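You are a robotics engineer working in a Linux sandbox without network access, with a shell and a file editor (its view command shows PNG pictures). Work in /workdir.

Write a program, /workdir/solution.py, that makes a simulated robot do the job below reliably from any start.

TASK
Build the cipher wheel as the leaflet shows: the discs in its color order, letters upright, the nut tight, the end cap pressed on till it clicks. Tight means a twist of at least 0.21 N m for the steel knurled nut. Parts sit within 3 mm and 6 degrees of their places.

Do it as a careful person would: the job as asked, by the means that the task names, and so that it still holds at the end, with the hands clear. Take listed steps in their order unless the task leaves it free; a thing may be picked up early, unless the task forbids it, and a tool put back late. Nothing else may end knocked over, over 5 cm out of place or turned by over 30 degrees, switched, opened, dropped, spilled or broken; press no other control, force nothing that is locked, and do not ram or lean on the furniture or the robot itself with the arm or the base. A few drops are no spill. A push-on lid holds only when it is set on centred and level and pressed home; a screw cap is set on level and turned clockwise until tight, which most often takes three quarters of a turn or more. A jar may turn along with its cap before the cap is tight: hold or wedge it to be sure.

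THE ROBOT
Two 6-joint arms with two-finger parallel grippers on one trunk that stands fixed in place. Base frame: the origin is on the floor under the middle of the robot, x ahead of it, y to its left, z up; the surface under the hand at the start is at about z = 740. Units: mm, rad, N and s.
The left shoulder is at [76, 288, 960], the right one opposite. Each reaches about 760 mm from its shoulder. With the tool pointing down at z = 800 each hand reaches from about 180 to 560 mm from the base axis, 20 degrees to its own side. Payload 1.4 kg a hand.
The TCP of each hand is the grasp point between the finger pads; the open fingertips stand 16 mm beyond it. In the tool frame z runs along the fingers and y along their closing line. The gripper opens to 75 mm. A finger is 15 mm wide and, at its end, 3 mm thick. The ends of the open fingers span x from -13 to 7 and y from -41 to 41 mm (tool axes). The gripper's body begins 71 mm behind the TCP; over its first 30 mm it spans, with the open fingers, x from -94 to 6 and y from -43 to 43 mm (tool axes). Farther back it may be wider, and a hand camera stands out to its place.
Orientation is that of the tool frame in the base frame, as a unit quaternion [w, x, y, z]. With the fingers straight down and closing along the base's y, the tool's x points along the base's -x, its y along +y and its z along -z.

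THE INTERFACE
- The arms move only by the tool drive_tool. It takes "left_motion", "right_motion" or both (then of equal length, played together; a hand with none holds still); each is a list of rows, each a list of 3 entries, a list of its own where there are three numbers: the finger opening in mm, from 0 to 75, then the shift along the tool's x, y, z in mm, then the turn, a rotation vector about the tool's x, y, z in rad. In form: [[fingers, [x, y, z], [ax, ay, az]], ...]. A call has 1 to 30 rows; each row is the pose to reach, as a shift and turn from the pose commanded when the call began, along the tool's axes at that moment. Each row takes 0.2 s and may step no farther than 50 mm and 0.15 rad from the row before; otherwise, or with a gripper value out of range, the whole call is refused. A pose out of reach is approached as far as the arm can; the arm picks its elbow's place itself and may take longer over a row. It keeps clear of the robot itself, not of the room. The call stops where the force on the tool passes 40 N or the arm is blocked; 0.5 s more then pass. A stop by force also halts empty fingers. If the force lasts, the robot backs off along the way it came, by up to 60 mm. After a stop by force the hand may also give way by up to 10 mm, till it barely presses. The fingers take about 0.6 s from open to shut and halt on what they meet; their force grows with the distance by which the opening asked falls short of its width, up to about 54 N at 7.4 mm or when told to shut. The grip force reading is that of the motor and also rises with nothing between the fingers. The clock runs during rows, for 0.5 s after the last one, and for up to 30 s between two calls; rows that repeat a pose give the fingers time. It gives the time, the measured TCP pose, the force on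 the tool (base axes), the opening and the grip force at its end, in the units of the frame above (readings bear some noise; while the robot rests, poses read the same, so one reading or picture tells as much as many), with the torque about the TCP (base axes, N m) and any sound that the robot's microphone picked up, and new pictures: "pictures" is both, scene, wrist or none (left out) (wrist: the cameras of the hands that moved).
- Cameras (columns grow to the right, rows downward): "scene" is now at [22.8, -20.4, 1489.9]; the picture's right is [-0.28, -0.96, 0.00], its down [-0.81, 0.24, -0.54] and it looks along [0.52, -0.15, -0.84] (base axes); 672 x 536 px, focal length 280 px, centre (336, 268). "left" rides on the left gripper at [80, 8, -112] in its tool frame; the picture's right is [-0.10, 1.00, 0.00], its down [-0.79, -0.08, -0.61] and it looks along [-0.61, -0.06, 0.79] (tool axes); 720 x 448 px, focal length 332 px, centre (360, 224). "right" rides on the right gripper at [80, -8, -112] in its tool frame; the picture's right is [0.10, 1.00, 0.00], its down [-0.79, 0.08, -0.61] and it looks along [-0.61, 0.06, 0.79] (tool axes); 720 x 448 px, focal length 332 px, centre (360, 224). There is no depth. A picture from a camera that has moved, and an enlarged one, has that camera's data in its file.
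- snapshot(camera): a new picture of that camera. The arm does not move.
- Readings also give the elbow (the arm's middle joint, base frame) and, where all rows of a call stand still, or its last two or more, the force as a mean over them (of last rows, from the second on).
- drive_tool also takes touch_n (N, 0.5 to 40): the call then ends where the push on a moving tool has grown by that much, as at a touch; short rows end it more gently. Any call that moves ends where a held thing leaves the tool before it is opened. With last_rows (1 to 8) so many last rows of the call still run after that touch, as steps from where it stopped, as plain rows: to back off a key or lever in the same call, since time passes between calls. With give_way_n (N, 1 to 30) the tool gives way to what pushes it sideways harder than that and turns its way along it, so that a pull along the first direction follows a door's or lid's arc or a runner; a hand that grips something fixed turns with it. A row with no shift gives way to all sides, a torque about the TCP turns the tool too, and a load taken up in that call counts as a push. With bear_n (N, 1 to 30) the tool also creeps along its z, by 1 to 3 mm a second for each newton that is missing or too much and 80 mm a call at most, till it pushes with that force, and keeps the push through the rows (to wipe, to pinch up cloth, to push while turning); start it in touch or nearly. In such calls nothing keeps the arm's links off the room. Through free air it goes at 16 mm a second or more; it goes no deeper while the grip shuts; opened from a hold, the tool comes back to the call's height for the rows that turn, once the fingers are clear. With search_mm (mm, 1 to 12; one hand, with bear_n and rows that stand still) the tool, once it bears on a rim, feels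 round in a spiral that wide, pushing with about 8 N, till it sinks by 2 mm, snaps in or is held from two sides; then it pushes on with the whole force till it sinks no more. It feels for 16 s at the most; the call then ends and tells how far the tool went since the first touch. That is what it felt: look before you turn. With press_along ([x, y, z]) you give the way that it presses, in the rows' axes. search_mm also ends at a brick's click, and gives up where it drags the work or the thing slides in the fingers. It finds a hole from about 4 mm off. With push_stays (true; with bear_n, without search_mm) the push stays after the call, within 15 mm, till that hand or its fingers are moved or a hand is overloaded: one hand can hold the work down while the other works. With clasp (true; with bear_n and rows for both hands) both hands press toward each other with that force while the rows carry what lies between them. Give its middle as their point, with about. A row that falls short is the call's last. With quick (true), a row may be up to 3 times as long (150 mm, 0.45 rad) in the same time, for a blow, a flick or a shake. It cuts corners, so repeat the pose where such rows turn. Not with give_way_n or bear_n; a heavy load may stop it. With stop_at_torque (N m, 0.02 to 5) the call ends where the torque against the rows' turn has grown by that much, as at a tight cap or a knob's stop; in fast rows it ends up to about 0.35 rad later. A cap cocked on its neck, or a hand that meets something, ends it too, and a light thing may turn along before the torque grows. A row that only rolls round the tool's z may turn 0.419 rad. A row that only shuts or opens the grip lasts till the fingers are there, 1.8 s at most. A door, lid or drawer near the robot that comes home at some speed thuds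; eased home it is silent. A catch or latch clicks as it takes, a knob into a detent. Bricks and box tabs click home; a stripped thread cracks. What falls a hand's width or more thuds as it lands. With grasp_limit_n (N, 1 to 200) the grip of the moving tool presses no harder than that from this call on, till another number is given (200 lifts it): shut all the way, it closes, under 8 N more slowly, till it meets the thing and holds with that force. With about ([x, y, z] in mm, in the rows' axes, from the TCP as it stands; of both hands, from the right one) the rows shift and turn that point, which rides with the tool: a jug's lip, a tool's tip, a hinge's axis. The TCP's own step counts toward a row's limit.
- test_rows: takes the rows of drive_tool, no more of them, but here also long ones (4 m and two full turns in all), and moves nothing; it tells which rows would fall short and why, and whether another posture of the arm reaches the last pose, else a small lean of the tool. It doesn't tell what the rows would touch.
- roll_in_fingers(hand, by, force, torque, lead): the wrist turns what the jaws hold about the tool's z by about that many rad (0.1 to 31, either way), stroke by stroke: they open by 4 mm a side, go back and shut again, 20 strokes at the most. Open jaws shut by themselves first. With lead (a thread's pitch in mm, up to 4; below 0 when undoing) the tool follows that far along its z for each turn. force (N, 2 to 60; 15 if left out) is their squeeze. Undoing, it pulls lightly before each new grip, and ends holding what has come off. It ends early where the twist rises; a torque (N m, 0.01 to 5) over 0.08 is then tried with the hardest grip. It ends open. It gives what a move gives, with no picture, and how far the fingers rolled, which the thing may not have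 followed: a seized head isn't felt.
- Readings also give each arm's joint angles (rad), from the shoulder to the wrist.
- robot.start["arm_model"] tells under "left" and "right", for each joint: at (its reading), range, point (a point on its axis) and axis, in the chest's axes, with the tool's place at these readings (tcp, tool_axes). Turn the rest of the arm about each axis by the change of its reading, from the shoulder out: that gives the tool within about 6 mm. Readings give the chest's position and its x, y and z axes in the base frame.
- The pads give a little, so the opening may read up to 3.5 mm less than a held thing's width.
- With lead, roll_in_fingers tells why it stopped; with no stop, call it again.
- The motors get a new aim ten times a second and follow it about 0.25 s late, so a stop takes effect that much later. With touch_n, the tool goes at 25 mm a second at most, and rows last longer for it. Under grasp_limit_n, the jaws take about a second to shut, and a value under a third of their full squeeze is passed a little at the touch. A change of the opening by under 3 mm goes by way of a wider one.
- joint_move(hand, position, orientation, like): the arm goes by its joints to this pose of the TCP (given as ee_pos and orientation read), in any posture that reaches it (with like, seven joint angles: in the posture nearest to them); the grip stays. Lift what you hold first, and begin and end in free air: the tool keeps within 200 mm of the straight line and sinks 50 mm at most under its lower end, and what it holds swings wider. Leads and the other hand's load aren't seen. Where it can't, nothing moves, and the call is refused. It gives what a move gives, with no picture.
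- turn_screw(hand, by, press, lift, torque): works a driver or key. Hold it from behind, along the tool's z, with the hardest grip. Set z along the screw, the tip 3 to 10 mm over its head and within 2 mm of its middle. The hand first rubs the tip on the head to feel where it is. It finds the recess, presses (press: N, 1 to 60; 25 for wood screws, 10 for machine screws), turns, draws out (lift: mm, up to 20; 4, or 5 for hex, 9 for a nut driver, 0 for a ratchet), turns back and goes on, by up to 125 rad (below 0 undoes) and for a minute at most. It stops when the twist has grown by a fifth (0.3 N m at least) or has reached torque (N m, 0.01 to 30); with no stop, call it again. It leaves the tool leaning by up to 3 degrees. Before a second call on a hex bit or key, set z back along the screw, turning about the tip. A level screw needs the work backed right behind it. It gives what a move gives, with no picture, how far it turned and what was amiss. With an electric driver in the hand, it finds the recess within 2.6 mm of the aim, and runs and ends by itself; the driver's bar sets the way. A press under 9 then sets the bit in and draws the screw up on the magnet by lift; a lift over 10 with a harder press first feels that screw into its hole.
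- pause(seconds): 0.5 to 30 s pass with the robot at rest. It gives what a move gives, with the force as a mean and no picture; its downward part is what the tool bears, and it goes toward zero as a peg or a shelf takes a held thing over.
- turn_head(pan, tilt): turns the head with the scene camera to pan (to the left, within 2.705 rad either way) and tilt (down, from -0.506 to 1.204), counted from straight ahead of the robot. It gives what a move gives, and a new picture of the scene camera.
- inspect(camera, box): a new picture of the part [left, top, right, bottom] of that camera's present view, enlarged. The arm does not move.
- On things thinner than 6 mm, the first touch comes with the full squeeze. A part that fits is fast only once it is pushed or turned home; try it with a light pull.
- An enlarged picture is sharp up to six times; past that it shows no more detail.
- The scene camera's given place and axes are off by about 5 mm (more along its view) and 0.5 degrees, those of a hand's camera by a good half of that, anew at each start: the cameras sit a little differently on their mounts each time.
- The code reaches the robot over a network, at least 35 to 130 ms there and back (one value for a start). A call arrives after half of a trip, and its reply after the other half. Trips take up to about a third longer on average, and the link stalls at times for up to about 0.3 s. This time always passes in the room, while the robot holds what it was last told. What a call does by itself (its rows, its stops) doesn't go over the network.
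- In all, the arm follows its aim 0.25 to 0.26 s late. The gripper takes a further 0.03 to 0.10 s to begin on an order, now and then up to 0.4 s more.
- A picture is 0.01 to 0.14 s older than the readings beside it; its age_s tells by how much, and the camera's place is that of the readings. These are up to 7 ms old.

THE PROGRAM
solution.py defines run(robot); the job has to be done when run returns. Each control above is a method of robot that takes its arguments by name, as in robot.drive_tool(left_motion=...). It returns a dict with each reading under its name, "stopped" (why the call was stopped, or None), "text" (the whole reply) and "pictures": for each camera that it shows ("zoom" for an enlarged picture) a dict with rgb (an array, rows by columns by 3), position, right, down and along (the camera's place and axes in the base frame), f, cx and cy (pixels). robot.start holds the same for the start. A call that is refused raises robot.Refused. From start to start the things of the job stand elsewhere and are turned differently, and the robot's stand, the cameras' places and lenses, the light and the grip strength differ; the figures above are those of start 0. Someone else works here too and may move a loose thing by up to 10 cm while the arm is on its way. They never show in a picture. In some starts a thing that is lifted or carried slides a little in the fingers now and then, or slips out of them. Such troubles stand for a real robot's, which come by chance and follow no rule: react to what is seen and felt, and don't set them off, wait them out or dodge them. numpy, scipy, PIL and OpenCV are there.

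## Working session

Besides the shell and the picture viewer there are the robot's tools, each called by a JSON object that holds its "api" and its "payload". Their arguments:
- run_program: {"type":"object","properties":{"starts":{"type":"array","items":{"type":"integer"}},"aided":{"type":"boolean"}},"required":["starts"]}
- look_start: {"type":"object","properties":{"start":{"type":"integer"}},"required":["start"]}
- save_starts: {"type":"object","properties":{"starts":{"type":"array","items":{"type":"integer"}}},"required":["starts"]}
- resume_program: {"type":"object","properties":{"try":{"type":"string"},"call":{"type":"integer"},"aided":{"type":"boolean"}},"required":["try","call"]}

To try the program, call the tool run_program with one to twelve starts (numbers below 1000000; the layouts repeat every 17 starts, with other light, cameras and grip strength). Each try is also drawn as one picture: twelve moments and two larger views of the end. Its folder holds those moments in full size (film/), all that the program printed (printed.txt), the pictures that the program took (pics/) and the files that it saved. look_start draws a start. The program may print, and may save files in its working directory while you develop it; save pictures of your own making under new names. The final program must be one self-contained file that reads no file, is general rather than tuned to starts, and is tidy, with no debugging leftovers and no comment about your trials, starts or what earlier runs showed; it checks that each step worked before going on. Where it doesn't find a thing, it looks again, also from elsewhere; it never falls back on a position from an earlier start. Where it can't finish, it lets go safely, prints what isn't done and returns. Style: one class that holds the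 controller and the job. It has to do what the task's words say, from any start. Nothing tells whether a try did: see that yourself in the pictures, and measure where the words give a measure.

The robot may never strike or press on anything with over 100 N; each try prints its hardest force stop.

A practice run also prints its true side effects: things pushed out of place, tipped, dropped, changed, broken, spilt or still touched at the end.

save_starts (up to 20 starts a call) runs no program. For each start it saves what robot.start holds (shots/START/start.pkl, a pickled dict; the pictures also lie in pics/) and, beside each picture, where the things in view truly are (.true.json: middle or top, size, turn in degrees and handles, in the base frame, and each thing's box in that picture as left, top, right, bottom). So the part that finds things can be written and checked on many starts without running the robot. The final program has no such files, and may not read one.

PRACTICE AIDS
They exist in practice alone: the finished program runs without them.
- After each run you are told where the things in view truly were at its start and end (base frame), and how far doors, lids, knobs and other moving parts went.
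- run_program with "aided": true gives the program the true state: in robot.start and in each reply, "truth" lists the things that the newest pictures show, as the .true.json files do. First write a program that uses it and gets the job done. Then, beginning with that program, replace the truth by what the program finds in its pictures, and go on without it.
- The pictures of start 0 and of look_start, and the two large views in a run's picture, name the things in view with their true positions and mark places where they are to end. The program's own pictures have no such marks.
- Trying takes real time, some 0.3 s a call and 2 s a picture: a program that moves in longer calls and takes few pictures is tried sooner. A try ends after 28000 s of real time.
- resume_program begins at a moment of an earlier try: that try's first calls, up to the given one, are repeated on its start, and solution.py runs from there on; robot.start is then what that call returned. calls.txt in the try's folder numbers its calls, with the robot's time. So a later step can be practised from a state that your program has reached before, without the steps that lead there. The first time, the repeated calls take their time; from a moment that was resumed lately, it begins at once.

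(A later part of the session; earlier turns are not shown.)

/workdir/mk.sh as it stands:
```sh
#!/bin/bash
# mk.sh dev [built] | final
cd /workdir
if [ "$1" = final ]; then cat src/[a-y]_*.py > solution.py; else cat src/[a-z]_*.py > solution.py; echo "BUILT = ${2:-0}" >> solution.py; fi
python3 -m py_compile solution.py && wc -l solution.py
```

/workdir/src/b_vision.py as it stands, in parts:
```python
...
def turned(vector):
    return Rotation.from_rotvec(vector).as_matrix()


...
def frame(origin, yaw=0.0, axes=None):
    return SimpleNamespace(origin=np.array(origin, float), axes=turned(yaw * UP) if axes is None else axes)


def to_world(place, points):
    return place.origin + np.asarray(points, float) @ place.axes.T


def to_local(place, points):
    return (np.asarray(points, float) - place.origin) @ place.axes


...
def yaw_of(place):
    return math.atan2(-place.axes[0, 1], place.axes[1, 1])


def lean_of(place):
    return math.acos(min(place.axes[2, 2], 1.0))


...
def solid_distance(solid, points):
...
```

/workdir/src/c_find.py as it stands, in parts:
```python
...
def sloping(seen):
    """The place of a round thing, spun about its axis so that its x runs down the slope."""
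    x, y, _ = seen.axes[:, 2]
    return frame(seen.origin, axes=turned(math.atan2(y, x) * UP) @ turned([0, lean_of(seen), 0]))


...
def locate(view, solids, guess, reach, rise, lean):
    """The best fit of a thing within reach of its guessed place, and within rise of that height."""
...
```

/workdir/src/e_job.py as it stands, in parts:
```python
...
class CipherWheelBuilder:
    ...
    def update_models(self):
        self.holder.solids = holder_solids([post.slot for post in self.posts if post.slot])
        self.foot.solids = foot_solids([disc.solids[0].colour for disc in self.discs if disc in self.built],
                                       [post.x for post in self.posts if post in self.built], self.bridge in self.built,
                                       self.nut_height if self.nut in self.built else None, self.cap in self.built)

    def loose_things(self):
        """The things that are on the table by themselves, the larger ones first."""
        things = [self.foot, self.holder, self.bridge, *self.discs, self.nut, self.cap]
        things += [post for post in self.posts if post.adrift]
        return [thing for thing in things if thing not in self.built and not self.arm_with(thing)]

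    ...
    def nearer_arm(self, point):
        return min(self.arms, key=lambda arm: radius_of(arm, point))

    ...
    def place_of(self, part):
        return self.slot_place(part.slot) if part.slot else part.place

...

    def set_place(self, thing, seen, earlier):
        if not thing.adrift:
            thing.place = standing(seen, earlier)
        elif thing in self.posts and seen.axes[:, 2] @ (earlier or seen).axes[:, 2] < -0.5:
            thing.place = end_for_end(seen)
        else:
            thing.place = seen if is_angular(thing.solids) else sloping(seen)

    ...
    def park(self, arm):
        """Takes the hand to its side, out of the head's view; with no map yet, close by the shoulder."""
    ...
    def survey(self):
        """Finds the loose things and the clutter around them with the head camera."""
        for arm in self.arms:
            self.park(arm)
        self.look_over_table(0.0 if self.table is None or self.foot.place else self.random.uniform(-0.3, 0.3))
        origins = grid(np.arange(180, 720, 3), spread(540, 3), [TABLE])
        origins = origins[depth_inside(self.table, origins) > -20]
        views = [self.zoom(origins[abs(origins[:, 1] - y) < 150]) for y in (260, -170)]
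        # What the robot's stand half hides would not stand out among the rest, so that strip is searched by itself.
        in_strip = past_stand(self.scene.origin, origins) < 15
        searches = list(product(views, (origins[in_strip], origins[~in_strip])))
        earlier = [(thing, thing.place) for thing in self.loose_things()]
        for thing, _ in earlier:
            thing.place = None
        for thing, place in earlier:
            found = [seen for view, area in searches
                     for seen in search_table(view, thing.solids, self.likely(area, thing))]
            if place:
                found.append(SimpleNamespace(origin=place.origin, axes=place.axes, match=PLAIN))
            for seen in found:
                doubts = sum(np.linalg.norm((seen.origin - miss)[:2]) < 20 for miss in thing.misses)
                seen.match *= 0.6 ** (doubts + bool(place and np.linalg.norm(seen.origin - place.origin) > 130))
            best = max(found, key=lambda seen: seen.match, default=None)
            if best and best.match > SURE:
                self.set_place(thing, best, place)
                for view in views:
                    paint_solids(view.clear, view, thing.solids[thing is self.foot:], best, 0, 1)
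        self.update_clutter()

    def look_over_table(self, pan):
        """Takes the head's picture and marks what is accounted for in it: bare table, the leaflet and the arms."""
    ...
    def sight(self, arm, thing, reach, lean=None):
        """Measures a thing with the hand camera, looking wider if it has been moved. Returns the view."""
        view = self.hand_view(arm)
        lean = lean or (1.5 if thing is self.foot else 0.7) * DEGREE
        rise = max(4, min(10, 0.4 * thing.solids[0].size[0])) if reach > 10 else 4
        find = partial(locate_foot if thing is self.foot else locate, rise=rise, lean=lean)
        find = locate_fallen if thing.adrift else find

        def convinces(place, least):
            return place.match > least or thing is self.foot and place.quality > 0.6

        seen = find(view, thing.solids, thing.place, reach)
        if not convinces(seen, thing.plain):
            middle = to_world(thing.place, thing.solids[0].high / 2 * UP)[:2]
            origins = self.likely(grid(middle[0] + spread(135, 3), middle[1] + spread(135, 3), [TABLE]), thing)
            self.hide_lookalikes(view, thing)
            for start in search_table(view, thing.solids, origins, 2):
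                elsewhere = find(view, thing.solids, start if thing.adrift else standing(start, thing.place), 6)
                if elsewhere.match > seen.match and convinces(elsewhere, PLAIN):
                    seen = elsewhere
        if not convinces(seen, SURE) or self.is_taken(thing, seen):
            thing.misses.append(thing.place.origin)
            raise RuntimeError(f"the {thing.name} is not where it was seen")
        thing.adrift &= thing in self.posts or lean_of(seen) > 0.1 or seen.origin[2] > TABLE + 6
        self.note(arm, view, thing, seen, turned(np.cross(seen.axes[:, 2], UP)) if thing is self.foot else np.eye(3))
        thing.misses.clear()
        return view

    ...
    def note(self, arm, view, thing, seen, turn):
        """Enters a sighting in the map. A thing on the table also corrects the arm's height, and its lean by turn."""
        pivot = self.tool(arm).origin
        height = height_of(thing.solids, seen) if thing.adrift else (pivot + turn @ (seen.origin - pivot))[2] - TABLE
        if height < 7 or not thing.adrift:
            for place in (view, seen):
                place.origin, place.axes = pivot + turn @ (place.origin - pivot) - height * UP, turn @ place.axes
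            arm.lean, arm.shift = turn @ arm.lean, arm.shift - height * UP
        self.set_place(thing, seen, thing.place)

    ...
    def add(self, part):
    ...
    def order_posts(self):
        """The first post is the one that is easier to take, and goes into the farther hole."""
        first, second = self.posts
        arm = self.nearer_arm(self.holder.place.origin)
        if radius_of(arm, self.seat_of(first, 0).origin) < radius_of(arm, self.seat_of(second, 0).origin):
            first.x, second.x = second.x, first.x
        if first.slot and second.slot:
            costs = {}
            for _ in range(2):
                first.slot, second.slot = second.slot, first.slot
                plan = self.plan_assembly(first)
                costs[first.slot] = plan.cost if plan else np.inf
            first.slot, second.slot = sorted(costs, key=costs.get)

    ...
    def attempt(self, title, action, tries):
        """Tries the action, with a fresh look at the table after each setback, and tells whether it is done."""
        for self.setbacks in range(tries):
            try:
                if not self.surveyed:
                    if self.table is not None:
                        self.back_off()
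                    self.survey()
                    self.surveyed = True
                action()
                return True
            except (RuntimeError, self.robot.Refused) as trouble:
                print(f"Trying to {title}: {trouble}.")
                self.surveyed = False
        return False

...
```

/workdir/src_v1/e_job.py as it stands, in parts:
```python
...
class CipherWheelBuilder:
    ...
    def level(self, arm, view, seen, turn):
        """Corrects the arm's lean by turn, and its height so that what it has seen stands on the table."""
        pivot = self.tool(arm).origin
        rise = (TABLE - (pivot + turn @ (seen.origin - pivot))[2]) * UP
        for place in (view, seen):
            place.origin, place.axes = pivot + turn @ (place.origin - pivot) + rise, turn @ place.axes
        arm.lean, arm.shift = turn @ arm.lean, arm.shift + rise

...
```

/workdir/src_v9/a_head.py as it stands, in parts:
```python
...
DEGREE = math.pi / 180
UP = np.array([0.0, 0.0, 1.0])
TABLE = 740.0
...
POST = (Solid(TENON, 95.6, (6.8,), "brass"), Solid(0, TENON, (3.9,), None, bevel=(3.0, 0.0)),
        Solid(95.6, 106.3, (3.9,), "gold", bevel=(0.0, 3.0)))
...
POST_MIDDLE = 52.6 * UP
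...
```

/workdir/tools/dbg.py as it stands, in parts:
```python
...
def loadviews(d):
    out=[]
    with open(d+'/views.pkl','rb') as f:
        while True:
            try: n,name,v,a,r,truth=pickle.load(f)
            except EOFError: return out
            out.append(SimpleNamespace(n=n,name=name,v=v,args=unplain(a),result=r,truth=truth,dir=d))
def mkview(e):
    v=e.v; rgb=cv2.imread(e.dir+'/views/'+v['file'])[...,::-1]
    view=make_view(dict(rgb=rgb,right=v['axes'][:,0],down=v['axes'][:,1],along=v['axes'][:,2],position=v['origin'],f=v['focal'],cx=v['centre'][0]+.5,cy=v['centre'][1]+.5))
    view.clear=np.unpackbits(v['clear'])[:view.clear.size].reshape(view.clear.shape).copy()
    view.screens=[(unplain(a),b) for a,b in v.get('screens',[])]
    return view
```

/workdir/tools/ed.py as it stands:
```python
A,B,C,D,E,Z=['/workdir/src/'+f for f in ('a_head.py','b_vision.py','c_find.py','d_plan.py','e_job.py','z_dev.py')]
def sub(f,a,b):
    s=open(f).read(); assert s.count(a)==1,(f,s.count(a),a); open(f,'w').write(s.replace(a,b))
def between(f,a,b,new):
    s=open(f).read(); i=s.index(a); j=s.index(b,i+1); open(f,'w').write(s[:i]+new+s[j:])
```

```bash
cd /workdir && grep -n "^def " src/c_find.py src/b_vision.py src/d_plan.py | awk -F'def ' '{printf "%s ", $2}' | sed 's/([^)]*)://g'; echo; awk '/^def locate\(/{on=1} on&&/^def locate_foot/{exit} on' src/c_find.py | head -60; awk '/^def (locate_fallen|height_of|end_for_end|sloping|refine)/{on=1} /^def /&&!/^def (locate_fallen|height_of|end_for_end|sloping|refine)/{on=0} on' src/a_head.py src/b_vision.py src/c_find.py src/d_plan.py
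```

```text
table_mask table_outline depth_inside clutter_points leaflet_points standing sloping end_for_end height_of paint_solids is_angular search_table search_post locate tipped_places locate_foot locate_fallen locate_fallen_post showing foot_solids(discs=(), posts=(), bridge=False, nut=None, cap=False): holder_solids hide_hand fit_fingertips fit_held seek_post_ends fit_held_post find_swung_post turned unit wrapped grid spread shortfall surplus corner_angle frame to_world to_local placed_in seen_from yaw_of lean_of moved box_distance solid_distance circle(x, z, radius, angles=np.linspace(0, 2 * math.pi, 49)): outline along edge_lines unhidden face_points surface_points make_view project on_level pixels_at paint_hull colour_match edge_match(view, grain, points, tangents, shifts=np.zeros((1, 3))): past_stand in_sight visible_edges shown_colour scan(view, solids, origins, yaws, count, apart, axes=np.eye(3), blur=2.0, top_only=False, least_colour=0.0): nearest_edges fit_edges(view, edges, guess, doubt, start, widths, pivot=None, doubt_axes=np.eye(3)): fit_solids axes_of raised tip_height shoulder_of radius_of bearing_of pose_of reach_margin clearance(poses, obstacles, opening, held=(), grip=None): holding_poses gripping_poses holding_costs viewing_costs stride route_points plan_route eased 
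def locate(view, solids, guess, reach, rise, lean):
    """The best fit of a thing within reach of its guessed place, and within rise of that height."""
    yaws = spread(8, 4) * DEGREE if is_angular(solids) else [0.0]
    turn = 0.1 if is_angular(solids) or lean_of(guess) > ASLANT else 1e-4
    origins = guess.origin + grid(spread(reach, 2.5), spread(reach, 2.5), spread(rise, 4))
    starts = [guess] + scan(view, solids, origins, yaws, 2 if reach < 10 else 3, 5, guess.axes)
    doubt = [reach, reach, rise, lean, lean, turn]
    fits = [fit_solids(view, solids, guess, doubt, start) for start in starts]
    return max(fits, key=lambda place: place.match / (1 + 3 * abs(wrapped(yaw_of(place) - yaw_of(guess)))))


def tipped_places(view, solids, place, lean):
    """The foot tipped about its plate: by steps toward the camera, and sideways as suits its axle best."""
    points, tangents, _ = visible_edges(view, solids, place, 3)
    upper, pivot, toward = points[:, 2] > 2 * PLATE_TOP, PLATE_TOP * UP, unit((view.origin - place.origin) * [1, 1, 0])
    grain = cv2.GaussianBlur(view.grain, (0, 0), 1.3) * view.clear[..., None]
    for nod in spread(2 * lean, 1.4 * DEGREE) if upper.sum() >= 8 else ():
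        leans = np.outer(spread(3 * lean, 0.3 * DEGREE), toward) + nod * np.cross(UP, toward)
        places = [frame(to_world(place, pivot) - axes @ pivot, axes=axes) for axes in turned(leans) @ place.axes]
        yield max(places, key=lambda p: edge_match(view, grain, to_world(p, points[upper]), tangents[upper] @ p.axes.T))


def sloping(seen):
    """The place of a round thing, spun about its axis so that its x runs down the slope."""
    x, y, _ = seen.axes[:, 2]
    return frame(seen.origin, axes=turned(math.atan2(y, x) * UP) @ turned([0, lean_of(seen), 0]))


def end_for_end(post):
    """The same place of a post, with its other end counted as the top."""
    return sloping(frame(to_world(post, 2 * POST_MIDDLE), axes=post.axes * [1, -1, -1]))


def height_of(solids, place):
    """How far a thing's lowest point is above the table."""
    rims = [line for solid in solids for z in (solid.low, solid.high) for line in outline(solid, z)]
    return to_world(place, np.vstack(rims))[:, 2].min() - TABLE


def locate_fallen(view, solids, guess, reach):
    """The best fit of a thing that has been dropped: it may lie on others or lean on them."""
    if solids[0] is POST[0]:
        return locate_fallen_post(view, guess, reach)
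    leans = np.vstack([np.zeros(3), circle(0, 0, 0.3, np.arange(6) * math.pi / 3)])
    fits = [locate(view, solids, frame(guess.origin, axes=turned(lean) @ guess.axes), reach, 16, 0.1) for lean in leans]
    return max(fits, key=lambda place: place.match - 0.25 * lean_of(place))


def locate_fallen_post(view, guess, reach):
    middle, leans = to_world(guess, POST_MIDDLE), grid(spread(0.3, 0.074), spread(0.52, 0.074), [0])
    middles = middle + grid(spread(reach, 2), spread(reach, 2), spread(24, 4))
    starts = [guess]
    for axes in sloping(guess).axes @ turned(leans[np.linalg.norm(leans / [0.31, 0.53, 1], axis=1) < 1]):
        lowest = middles[:, 2] - abs(axes[2, 2]) * POST_MIDDLE[2] - TABLE
        starts += scan(view, POST, middles[lowest > -2] - axes @ POST_MIDDLE, [0.0], 1, 5, axes, blur=1.3)
    starts.sort(key=lambda start: -showing(view, POST, start))
    fits = [fit_solids(view, POST, start, [3, 3, 2, 0.04, 0.04, 0.04], start, pivot=to_world(start, POST_MIDDLE))
            for start in [guess] + starts[:12]]
    return max(fits, key=lambda place: place.match - 0.2 * np.linalg.norm(place.axes[:, 2] - guess.axes[:, 2]))
```

```bash
cd /workdir && awk '/^def (gripping_poses|tip_height|holding_poses)/{on=1} /^def /&&!/^def (gripping_poses|tip_height|holding_poses)/{on=0} on' src/d_plan.py; sed -n '131,215p;462,500p' src/e_job.py
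```

```text
def tip_height(pose):
    return pose[2] + (FINGERTIPS @ axes_of(pose)[2]).min() - TABLE


def holding_poses(point, yaws, tilts, pad=PAD):
    """Tool poses, by tilt and yaw, with the pads on the upright through the point and the fingertips level with it."""
    angles = grid(tilts, yaws)
    poses = np.c_[np.zeros((len(angles), 3)), angles[:, ::-1], np.zeros(len(angles))]
    axes = axes_of(poses)
    poses[:, :3] = point - axes @ pad * [1, 1, 0] - (axes[:, 2] @ FINGERTIPS.T).min(1)[:, None] * UP
    return poses


def gripping_poses(part, place, yaws, tilts, offset):
    """Tool poses, by tilt and yaw, that hold the part at that place, ahead of its middle by the offset."""
    axis = place.axes[:, 2]
    points = to_world(place, np.outer(np.cos(np.subtract(yaws, yaw_of(place))), [offset, 0, 0]) + part.tip * UP)
    points += 6.5 * (1 - axis[2]) * (axis - UP)
    return holding_poses(np.tile(points, (len(tilts), 1)), yaws, tilts)


    def tool(self, arm):
        w, x, y, z = self.state[arm.name + "_orientation"]
        return frame(self.state[arm.name + "_ee_pos"] + arm.shift,
                     axes=arm.lean @ Rotation.from_quat([x, y, z, w]).as_matrix())

    def pose(self, arm):
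        return pose_of(arm, self.tool(arm))

    def gap(self, arm):
        return self.state[arm.name + "_finger_gap"]

    def held_place(self, arm):
        return placed_in(self.tool(arm), arm.grip)

    def drive(self, arm, rows, look=False, **options):
        """Plays the rows (opening, shift, turn) and returns why they were stopped, if they were."""
        rows = [[float(opening), list(map(float, shift)), list(map(float, turn))] for opening, shift, turn in rows]
        start = arm.held and self.held_place(arm)
        options[arm.name + "_motion"] = rows
        self.state = self.robot.drive_tool(pictures="wrist" if look else "none", **options)
        self.heard += str(self.state.get("heard") or "")
        arm.opening, arm.parked = rows[-1][0], False
        if arm.held:
            arm.held.trail = np.linspace(start.origin, self.held_place(arm).origin, 21)
            if self.gap(arm) < arm.held.width - 4:
                lost, arm.held = arm.held, None
                raise RuntimeError(f"the {lost.name} has slipped out of the fingers")
        return self.state["stopped"]

    def move(self, arm, *corners, opening=None, then=None, speed=40, look=False, **options):
        """Goes through the poses at that opening; then is the opening to end with."""
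        opening = arm.opening if opening is None else opening
        start = self.pose(arm)
        poses = eased(np.array([start, *corners]), speed)
        for first in range(0, len(poses), 18):
            chunk, axes = poses[first:first + 18], axes_of(start)
            turns = Rotation.from_matrix(axes.T @ axes_of(chunk)).as_rotvec()
            rows = [(opening, shift, turn) for shift, turn in zip((chunk - start)[:, :3] @ arm.lean.T @ axes, turns)]
            last = first + 18 >= len(poses)
            if last and (look or then is not None):
                rows.append((opening if then is None else then, *rows[-1][1:]))
            stopped = self.drive(arm, rows, look and last, **options)
            if stopped:
                raise RuntimeError(f"the {arm.name} arm was stopped on its way ({stopped})")
            start = chunk[-1]
            lag = (self.tool(arm).origin - start[:3]) @ arm.lean.T @ axes_of(start)
            if np.linalg.norm(lag) > (55 if arm.held is self.foot else 25):
                self.drive(arm, [(opening, lag * share, np.zeros(3)) for share in (0.25, 0.5, 0.75, 1)])
                raise RuntimeError(f"the {arm.name} arm does not get where it is sent")

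    def travel(self, arm, goal, opening=None, look=True):
        for other in self.arms:
            if other is not arm:
                self.park(other)
        self.go_round(arm, goal, opening, look)

    def go_round(self, arm, goal, opening, look):
        opening = arm.opening if opening is None else opening
        vias = plan_route(arm, self.pose(arm), goal, opening, self.obstacles(), self.random)
        self.move(arm, *vias, goal, opening=opening, look=look)

    def park(self, arm):
        """Takes the hand to its side, out of the head's view; with no map yet, close by the shoulder."""
        if arm.parked:
            return
        corners = [np.r_[shoulder_of(arm) + [radius * math.cos(yaw), radius * math.sin(yaw), -10], yaw, 0, 0]
                   for radius, yaw in zip([170] * 4, np.linspace(bearing_of(arm, self.tool(arm).origin),
                                                                 arm.side * 55 * DEGREE, 4))]
        if self.table is None:
            self.move(arm, *corners)
        else:
            self.go_round(arm, corners[-1], None, False)
        arm.parked = True

    def feel_down(self, arm, depth, force, look=False):
        """Lowers the tool by depth at the most, and tells whether it has touched something."""
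        down = self.tool(arm).axes.T @ arm.lean @ -UP
        steps = np.linspace(0, depth, min(30, math.ceil(max(depth, 1) / 5)) + 1)[1:]
        return bool(self.drive(arm, [(arm.opening, down * step, np.zeros(3)) for step in steps], look, touch_n=force))

    def set_fingers(self, arm, opening, look=False, **options):
        self.drive(arm, [(opening, np.zeros(3), np.zeros(3))], look, **options)

    # ---- looking

    def is_directed(self, part, place):
        """Whether the fingers have to close on the part from two given sides."""
        return part is self.bridge or lean_of(place) > ASLANT

    def holds(self, arm, part, place, rise, opening, offset):
        """The poses in which the arm could hold the part at that place, and their costs, by tilt and yaw."""
        yaws = yaw_of(place) + (np.array([0, math.pi]) if self.is_directed(part, place) else TURNS)
        bearing = bearing_of(arm, place.origin)
        poses = gripping_poses(part, place, bearing + wrapped(yaws - bearing), TILTS, offset)
        costs = holding_costs(arm, poses, rise, opening, self.obstacles(part)) + self.unrest(len(poses))
        costs += viewing_costs(raised(poses, rise), to_world(place, part.solids[0].high * UP))
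        costs += sum(15 * (stride(poses - balk) < 130) for balk in part.balks)
        x, _, z = (-place.axes[:, 2] @ axes_of(poses)).T
        costs += (surplus(abs(np.arctan2(x, z)), STEEPEST - 0.1) / 0.1) ** 2
        return poses.reshape(len(TILTS), -1, 6), costs.reshape(len(TILTS), -1)

    def unrest(self, count):
        """Random costs, so that a step is tried in another way after each setback."""
        return 1.5 * self.setbacks * (self.random.random(count) + self.random.random())

    def plan_transfer(self, part, target, rise, tilts=(-1, 1)):
        """The best arm to bring the part to the target, and its pose for taking it; None if there is none.

        The tool keeps its tilt, which must suit the target; only a post can be swivelled in the fingers on the way.
        """
        best, askew = SimpleNamespace(cost=np.inf), (TILTS < tilts[0]) | (TILTS > tilts[1])
        for arm, offset in product(self.arms, part.offsets):
            poses, take = self.holds(arm, part, self.place_of(part), part.rise, part.opening, offset)
            _, put = self.holds(arm, part, target, rise, part.width + 12, offset)
            put[askew] = put[~askew].min() + 12 if part in self.posts else np.inf
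            costs = take[:, :, None] + put[:, None, :] + 0.5 * arm.parked + math.sqrt(2 * abs(offset))
            if part is self.foot:
                costs[:, ~np.eye(len(TURNS), dtype=bool)] = np.inf
            choice = np.unravel_index(costs.argmin(), costs.shape)[:2]
            if costs.min() < best.cost:
                best = SimpleNamespace(cost=costs.min(), arm=arm, take=poses[choice], take_cost=take[choice],
                                       offset=offset)
        return best if best.cost < np.inf else None
```

```bash
cd /workdir && cat runs/0{28,29,30,31,32,33,34,36}_*/log.txt 2>/dev/null | grep '!!' | sed -e 's/.*!! //; s/\(blue\|yellow\|red\|white\|purple\|orange\|teal\) disc/disc/; s/\(first\|second\) post/post/' | sort | uniq -c | sort -rn | cut -c1-150; grep -l "post holder is not" runs/*/log.txt; awk '/^def make_thing/{on=1} /^class /{on=0} on' src/e_job.py; cat tools/fallenbench.py | head -40; grep -n "3000" -A25 src/z_dev.py | head -70
```

```text
     10 peek the post has slipped out of the fingers
      7 swivel the post has slipped out of the fingers
      4 require the post holder is not to be seen
      4 fetch no hand brings the post to the foot
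      3 survey the right arm was stopped on its way (stopped in row 3 (right hand): the force on the tool passed its limit at 40 N (the readings are f
      3 sight the post holder is not where it was seen
      3 sight the end cap is not where it was seen
      3 add the disc does not go on
      2 sight the post is not where it was seen
      2 sight the foot is not where it was seen
      2 right_post the post has slipped out of the fingers
      2 require the post is not to be seen
      2 relay the disc is out of reach
      2 peek the disc has slipped out of the fingers
      2 line_up the post has turned in the fingers
      2 grasp the post has slipped out of the fingers
      2 grasp the fingers have not closed on the post
      2 grasp the fingers have not closed on the end cap
      1 survey the right arm was stopped on its way (stopped in row 6 (right hand): the force on the tool passed its limit at 43 N (the readings are f
      1 survey the right arm was stopped on its way (stopped in row 4 (right hand): the force on the tool passed its limit at 46 N (the readings are f
      1 survey the right arm was stopped on its way (stopped in row 3 (right hand): the force on the tool passed its limit at 48 N (the readings are f
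      1 survey the right arm was stopped on its way (stopped in row 3 (right hand): the force on the tool passed its limit at 43 N (the readings are f
      1 survey the right arm was stopped on its way (stopped in row 16 (right hand): the force on the tool passed its limit at 50 N (the readings are 
      1 sight the disc is not where it was seen
      1 require the end cap is not to be seen
      1 grasp the right arm was stopped on its way (stopped in row 2 (right hand): the force on the tool passed its limit at 45 N (the readings are fr
      1 grasp the right arm was stopped on its way (stopped in row 2 (right hand): the force on the tool passed its limit at 44 N (the readings are fr
      1 grasp the nut has slipped out of the fingers
      1 grasp the fingers have not closed on the disc
      1 grasp the fingers have not closed on the bridge
      1 fetch the end cap does not stay in its place
      1 calibrate the foot has been moved
      1 add the post is not seen in its place
      1 add the end cap is not seen in its place
      1 add the disc has slipped out of the fingers
      1 add the bridge does not go on
runs/026_start3005/log.txt
runs/036_start127/log.txt
def make_thing(name, solids, width=0.0, opening=0.0, tip=0.0, seat=0.0, **more):
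    """A thing of the job. It is grasped with the fingertips at the height tip, where it is width wide.

    On the foot it belongs at x. Its underside meets the foot at the height entry, is let go at lowest,
    after it has been lowered by fall, and ends at seat. A part is adrift from when it is grasped until
    it is known to stand again: if it leaves the fingers meanwhile, it may lie anyhow, most likely near its
    trail, the last stretch along which it was carried. Misses are places where it was looked for in vain,
    and balks are poses in which the fingers did not get down beside it.
    """
    usual = {"place": None, "last_place": None, "slot": None, "last_slot": None, "adrift": False, "trail": None,
             "misses": [], "balks": [], "x": 0.0, "entry": AXLE_TOP, "lowest": seat, "rise": 44, "tilt": 26 * DEGREE,
             "offsets": (0,), "plain": PLAIN}
    thing = SimpleNamespace(name=name, solids=solids, width=width, opening=opening, tip=tip, seat=seat, **usual | more)
    thing.fall = thing.entry + HOVER - thing.lowest
    return thing


def first_good(plans):
    """The first of the plans that costs little, or else the cheapest; None if there is none."""
    tried = []
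    for plan in filter(None, plans):
        tried.append(plan)
        if plan.cost < 6:
            break
    return min(tried, key=lambda plan: plan.cost, default=None)


exec(open('/workdir/tools/dbg.py').read())
import os
for d in sys.argv[1:]:
    seen=set()
    for e in loadviews(d):
        if e.name!='locate_fallen_post' or e.n in seen or e.args[1]<15: continue
        seen.add(e.n); t0=time.time(); r=locate_fallen_post(mkview(e),*e.args)
        ps=[x for x in e.truth if 'brass post' in x['name']]
        if not ps: continue
        p=min(ps,key=lambda x:np.linalg.norm(x['centre']-to_world(e.args[0],POST_MIDDLE)))
        f=lambda r:'m %.2f err %s lean %3.0f'%(r.match,np.round(to_world(r,POST_MIDDLE)-p['centre']),math.degrees(lean_of(r)))
        print(d[-4:],e.n,f(e.result),'->',f(r),'true',p['tilt'],'%.0fs'%(time.time()-t0))
128:    if 3000 <= start < 4000:
129-        b.discs = []; b.update_models()
130-        inner = b.add; b.add = lambda part: inner(part) if part in b.posts else None
131-        b.tighten = lambda: None
132:DROPS = {3000: {'first post': [(1, .3)], 'second post': [(0, .7)]},
133-         3001: {'first post': [(1, .5)], 'second post': [(1, .2)]},
134-         3003: {'first post': [(1, .1)], 'second post': [(1, .4)]},
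135-         3004: {'first post': [(1, .7)]},
136-         3005: {'second post': [(1, .4)]},
137-         3006: {'first post': [(1, .4)]},
138-         3007: {'first post': [(1, .8)]},
139-         3008: {'second post': [(1, .6)]},
140-         3009: {'first post': [(1, .3)]},
141-         3010: {'second post': [(1, .2)]}}
```

```bash
cd /workdir && cp -r src src_v10 && python3 - <<'EOF'
exec(open('tools/ed.py').read())
sub(C,'''def height_of(solids, place):''','''def levelled(post):
    """A post's place, turned about its middle so that it lies level."""
    axes = turned(yaw_of(sloping(post)) * UP) @ turned([0, math.pi / 2, 0])
    return frame(to_world(post, POST_MIDDLE) - axes @ POST_MIDDLE, axes=axes)


def height_of(solids, place):''')
sub(E,'''    def set_place(self, thing, seen, earlier):''','''    def lies_flat(self, thing, place):
        """Whether the thing is a fallen post that has nothing but the table under it at that place."""
        under = to_world(place, np.linspace(0, 2 * POST_MIDDLE, 12)) * [1, 1, 0] + (TABLE + 5) * UP
        return thing in self.posts and abs(place.axes[2, 2]) < 0.2 and all(
            solid_distance(other.solids[0], to_local(other.place, under)).min() > 0
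            for other in self.loose_things() if other.place and other is not thing)

    def give_up_slots(self):
        """Where the holder is not found with its posts, they count as knocked out of it."""
        for post in self.posts:
            if post.slot:
                post.last_slot, post.slot, post.adrift, post.trail = post.slot, None, True, np.array(self.holder.misses)
        self.holder.misses.clear()
        self.update_models()

    def set_place(self, thing, seen, earlier):''')
sub(E,'''        for arm in self.arms:
            self.park(arm)
        self.look_over_table(''','''        for arm in self.arms:
            self.park(arm)
        if len(self.holder.misses) > 1:
            self.give_up_slots()
        self.look_over_table(''')
sub(E,'''        thing.adrift &= thing in self.posts or lean_of(seen)''','''        if self.lies_flat(thing, seen):
            seen = locate(view, thing.solids, levelled(seen), 8, 8, 0.3 * DEGREE)
        thing.adrift &= thing in self.posts or lean_of(seen)''')
sub(E,'''        if height < 7 or not thing.adrift:''','''        if height < 7 or not thing.adrift or self.lies_flat(thing, seen):''')
sub(E,'''self.nearer_arm(self.holder.place.origin)''','''self.nearer_arm(self.place_of(first).origin)''')
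sub(E,'''except (RuntimeError, self.robot.Refused) as trouble''','''except (RuntimeError, ValueError, self.robot.Refused) as trouble''')
EOF
awk '/^def (yaw_of|lean_of|solid_distance|box_distance)/{on=1} /^def /&&!/^def (yaw_of|lean_of|solid_distance|box_distance)/{on=0} on' src/b_vision.py; sed -n 100,175p src/z_dev.py
```

```text
def yaw_of(place):
    return math.atan2(-place.axes[0, 1], place.axes[1, 1])


def lean_of(place):
    return math.acos(min(place.axes[2, 2], 1.0))


def box_distance(*excess):
    """Signed distance from a box, given how far the points lie outside it along each axis."""
    outside = np.sqrt(sum(np.maximum(e, 0) ** 2 for e in excess))
    return outside + np.minimum(np.maximum.reduce(excess), 0)


def solid_distance(solid, points):
    x, y, z = points[..., 0] - solid.x, points[..., 1], points[..., 2]
    height = np.maximum(solid.low - z, z - solid.high)
    if len(solid.size) == 2:
        return box_distance(abs(x) - solid.size[0], abs(y) - solid.size[1], height)
    bevel = np.where(z > (solid.low + solid.high) / 2, solid.bevel[1], solid.bevel[0])
    return box_distance(np.hypot(x, y) - solid.size[0] + bevel, height + bevel) - bevel


        HOOK(b)
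        b.build()
    except Exception:
        log(traceback.format_exc()); print(traceback.format_exc()[-600:])
    log('END cpu %.0f' % (time.process_time() - DEV.cpu))
def truth_of(key): return [(t['centre'], t['tilt'], t['yaw']) for t in DEV.truth if key in t['name']]
spy('find_swung_post', lambda r, t, g: 'len %.0f edges %.2f alpha %.1f' % (np.linalg.norm(r.origin - to_world(t, PAD)), r.edges, deg(math.atan2(*(-r.axes[:, 2] @ t.axes)[[0, 2]]))))
for name in ('right_post', 'swivel', 'lay_down', 'has_landed_well', 'require', 'fetch'): trace(name)
for name in ('swivel', 'right_post'): trace(name, lambda s, r, arm: log('    hangs at', deg(s.upright_tilt(arm)), 'tool tilt', deg(s.pose(arm)[4]), truth_of('brass post')))
def drop_test(b, drops):
    """Opens the fingers on purpose for two rows: name -> list of (move since the grasp, share of its rows)."""
    inner, count = b.drive, {}
    def drive(arm, rows, *a, **k):
        for other in b.arms:
            if not other.held: count[other.name] = 0
        todo = arm.held and drops.get(arm.held.name)
        if todo:
            if count[arm.name] == todo[0][0]:
                at = min(int(todo.pop(0)[1] * len(rows)), len(rows) - 1)
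                rows = list(rows) + [rows[-1]] * 3
                rows[at:at + 2] = [(arm.held.width + 12, *r[1:]) for r in rows[at:at + 2]]
                log('EXP drop', arm.held.name, at, len(rows))
            count[arm.name] += 1
        return inner(arm, rows, *a, **k)
    b.drive = drive
def HOOK(b):
    start = int(os.getcwd().split('start')[-1])
    if start in DROPS: drop_test(b, DROPS[start])
    if 3000 <= start < 4000:
        b.discs = []; b.update_models()
        inner = b.add; b.add = lambda part: inner(part) if part in b.posts else None
        b.tighten = lambda: None
DROPS = {3000: {'first post': [(1, .3)], 'second post': [(0, .7)]},
         3001: {'first post': [(1, .5)], 'second post': [(1, .2)]},
         3003: {'first post': [(1, .1)], 'second post': [(1, .4)]},
         3004: {'first post': [(1, .7)]},
         3005: {'second post': [(1, .4)]},
         3006: {'first post': [(1, .4)]},
         3007: {'first post': [(1, .8)]},
         3008: {'second post': [(1, .6)]},
         3009: {'first post': [(1, .3)]},
         3010: {'second post': [(1, .2)]}}
```

```bash
cd /workdir && python3 - <<'EOF'
exec(open('tools/ed.py').read())
sub(C,'''    axes = turned(yaw_of(sloping(post)) * UP) @ turned([0, math.pi / 2, 0])
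''','''    axes = sloping(post).axes @ turned([0, math.pi / 2 - lean_of(post), 0])
''')
EOF
./mk.sh dev; cat > /tmp/fb.py <<'EOF'
exec(open('/workdir/tools/dbg.py').read())
for d in sys.argv[1:]:
    seen=set()
    for e in loadviews(d):
        if e.name!='locate_fallen_post' or e.n in seen or e.args[1]<15: continue
        seen.add(e.n)
        if abs(e.result.axes[2,2])>.2: continue
        t0=time.time(); r=locate(mkview(e),list(POST),levelled(e.result),8,8,.3*DEGREE)
        ps=[x for x in e.truth if 'brass post' in x['name']]
        if not ps: continue
        p=min(ps,key=lambda x:np.linalg.norm(x['centre']-to_world(e.args[0],POST_MIDDLE)))
        f=lambda r:'m %.2f err %s lean %3.0f'%(r.match,np.round(to_world(r,POST_MIDDLE)-p['centre']),math.degrees(lean_of(r)))
        print(d[-4:],e.n,f(e.result),'->',f(r),'true',p['tilt'],'%.0fs'%(time.time()-t0))
EOF
python3 /tmp/fb.py runs/036_start127 runs/035_start300?
```

```text
2127 solution.py
t127 146 m 0.57 err [ 12. -14.   3.] lean  91 -> m 0.58 err [ 10. -12.   5.] lean  90 true 98 0s
t127 165 m 0.56 err [ 11. -14.   0.] lean  83 -> m 0.50 err [ 1. -4.  2.] lean  90 true 90 0s
t127 166 m 0.59 err [ 14. -18.   2.] lean  84 -> m 0.48 err [ 3. -6.  6.] lean  90 true 90 0s
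t127 185 m 0.54 err [ 13. -24.   2.] lean  85 -> m 0.43 err [  5. -10.   6.] lean  90 true 90 0s
t127 205 m 0.59 err [-8. -7.  5.] lean  88 -> m 0.58 err [-7. -8.  4.] lean  90 true 90 0s
t127 217 m 0.54 err [ 3. -6.  6.] lean  91 -> m 0.51 err [ 2. -5.  7.] lean  90 true 90 0s
t127 229 m 0.57 err [ 10. -14.  -4.] lean  92 -> m 0.49 err [ 2. -6.  3.] lean  90 true 90 0s
3001 58 m 0.62 err [  4.   4. -13.] lean  82 -> m 0.46 err [ 3.  6. -1.] lean  90 true 71 0s
3001 108 m 0.47 err [ 1.  7. -0.] lean  91 -> m 0.48 err [ 1.  6. -2.] lean  90 true 90 0s
3001 111 m 0.28 err [-40.  29.  -7.] lean  92 -> m 0.31 err [-33.  26. -10.] lean  90 true 90 0s
3001 112 m 0.60 err [9. 7. 2.] lean  88 -> m 0.59 err [9. 7. 4.] lean  90 true 90 0s
3001 126 m 0.60 err [ 6.  9. -2.] lean  90 -> m 0.60 err [ 6.  9. -2.] lean  90 true 90 0s
3003 51 m 0.04 err [ 19.  44. -30.] lean  91 -> m 0.04 err [ 19.  44. -30.] lean  90 true 15 0s
3003 52 m 0.78 err [-3. -2.  4.] lean  91 -> m 0.77 err [-5. -4.  7.] lean  90 true 90 0s
3003 64 m 0.59 err [-5. -7. 11.] lean 100 -> m 0.54 err [-3. -6.  5.] lean  90 true 90 0s
3003 65 m 0.67 err [-6. -5.  5.] lean  96 -> m 0.68 err [-6. -4. -0.] lean  90 true 90 0s
3003 77 m 0.69 err [-1. -5. -3.] lean  86 -> m 0.69 err [-2. -5.  0.] lean  90 true 90 0s
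3003 78 m 0.74 err [-2. -5.  4.] lean  87 -> m 0.75 err [-2. -5.  6.] lean  90 true 90 0s
3003 96 m 0.74 err [ 0. -3. -7.] lean  90 -> m 0.74 err [-1. -6. -1.] lean  90 true 90 0s
3003 108 m 0.74 err [-1. -4.  1.] lean  81 -> m 0.76 err [-1. -4.  7.] lean  90 true 90 0s
3003 119 m 0.69 err [-4. -8.  7.] lean  91 -> m 0.67 err [-6. -2. 11.] lean  90 true 90 0s
3003 167 m 0.67 err [ 0. -7.  0.] lean  98 -> m 0.66 err [-4. -8.  2.] lean  90 true 90 0s
3003 178 m 0.64 err [-2. -8.  2.] lean  79 -> m 0.56 err [-7. -9. -2.] lean  90 true 90 0s
3003 188 m 0.68 err [-5. -7.  6.] lean  86 -> m 0.55 err [-6. -7.  6.] lean  90 true 90 0s
3003 228 m 0.52 err [ 45. -11. -14.] lean  82 -> m 0.55 err [ 50.  -9. -26.] lean  90 true 109 0s
3003 229 m 0.60 err [ 62.  -5. -16.] lean  86 -> m 0.61 err [ 59.  -5. -18.] lean  90 true 109 0s
3003 232 m 0.44 err [ 54. -16. -18.] lean  87 -> m 0.49 err [ 48. -16. -25.] lean  90 true 109 0s
3003 244 m 0.25 err [ 38.  -5. -13.] lean  89 -> m 0.27 err [ 36.  -5. -10.] lean  90 true 108 0s
3004 76 m 0.02 err [-58. -34.  -1.] lean  90 -> m 0.02 err [-58. -34.  -1.] lean  90 true 90 0s
3004 77 m 0.69 err [-2. -6.  3.] lean  91 -> m 0.69 err [-2. -9.  5.] lean  90 true 90 0s
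3004 104 m 0.72 err [ -2. -11.   0.] lean  89 -> m 0.72 err [ -2. -11.  -0.] lean  90 true 90 0s
3004 114 m 0.73 err [ 3. -8. -4.] lean  91 -> m 0.73 err [-1. -9. -1.] lean  90 true 90 0s
3005 71 m 0.68 err [2. 1. 2.] lean  90 -> m 0.67 err [1. 2. 3.] lean  90 true 90 0s
3005 83 m 0.52 err [-1.  0. -1.] lean  90 -> m 0.53 err [-3.  2.  1.] lean  90 true 90 0s
3006 46 m 0.61 err [-3. -9.  2.] lean  81 -> m 0.46 err [-3. -9.  8.] lean  90 true 81 0s
3006 47 m 0.60 err [ -2. -10.  -1.] lean  82 -> m 0.42 err [ -2. -11.   5.] lean  90 true 81 0s
3007 31 m 0.62 err [-1. -3.  1.] lean  90 -> m 0.62 err [-1. -3.  2.] lean  90 true 90 0s
3008 48 m 0.56 err [-7. -7. -3.] lean  90 -> m 0.58 err [-6. -8. -2.] lean  90 true 90 0s
```

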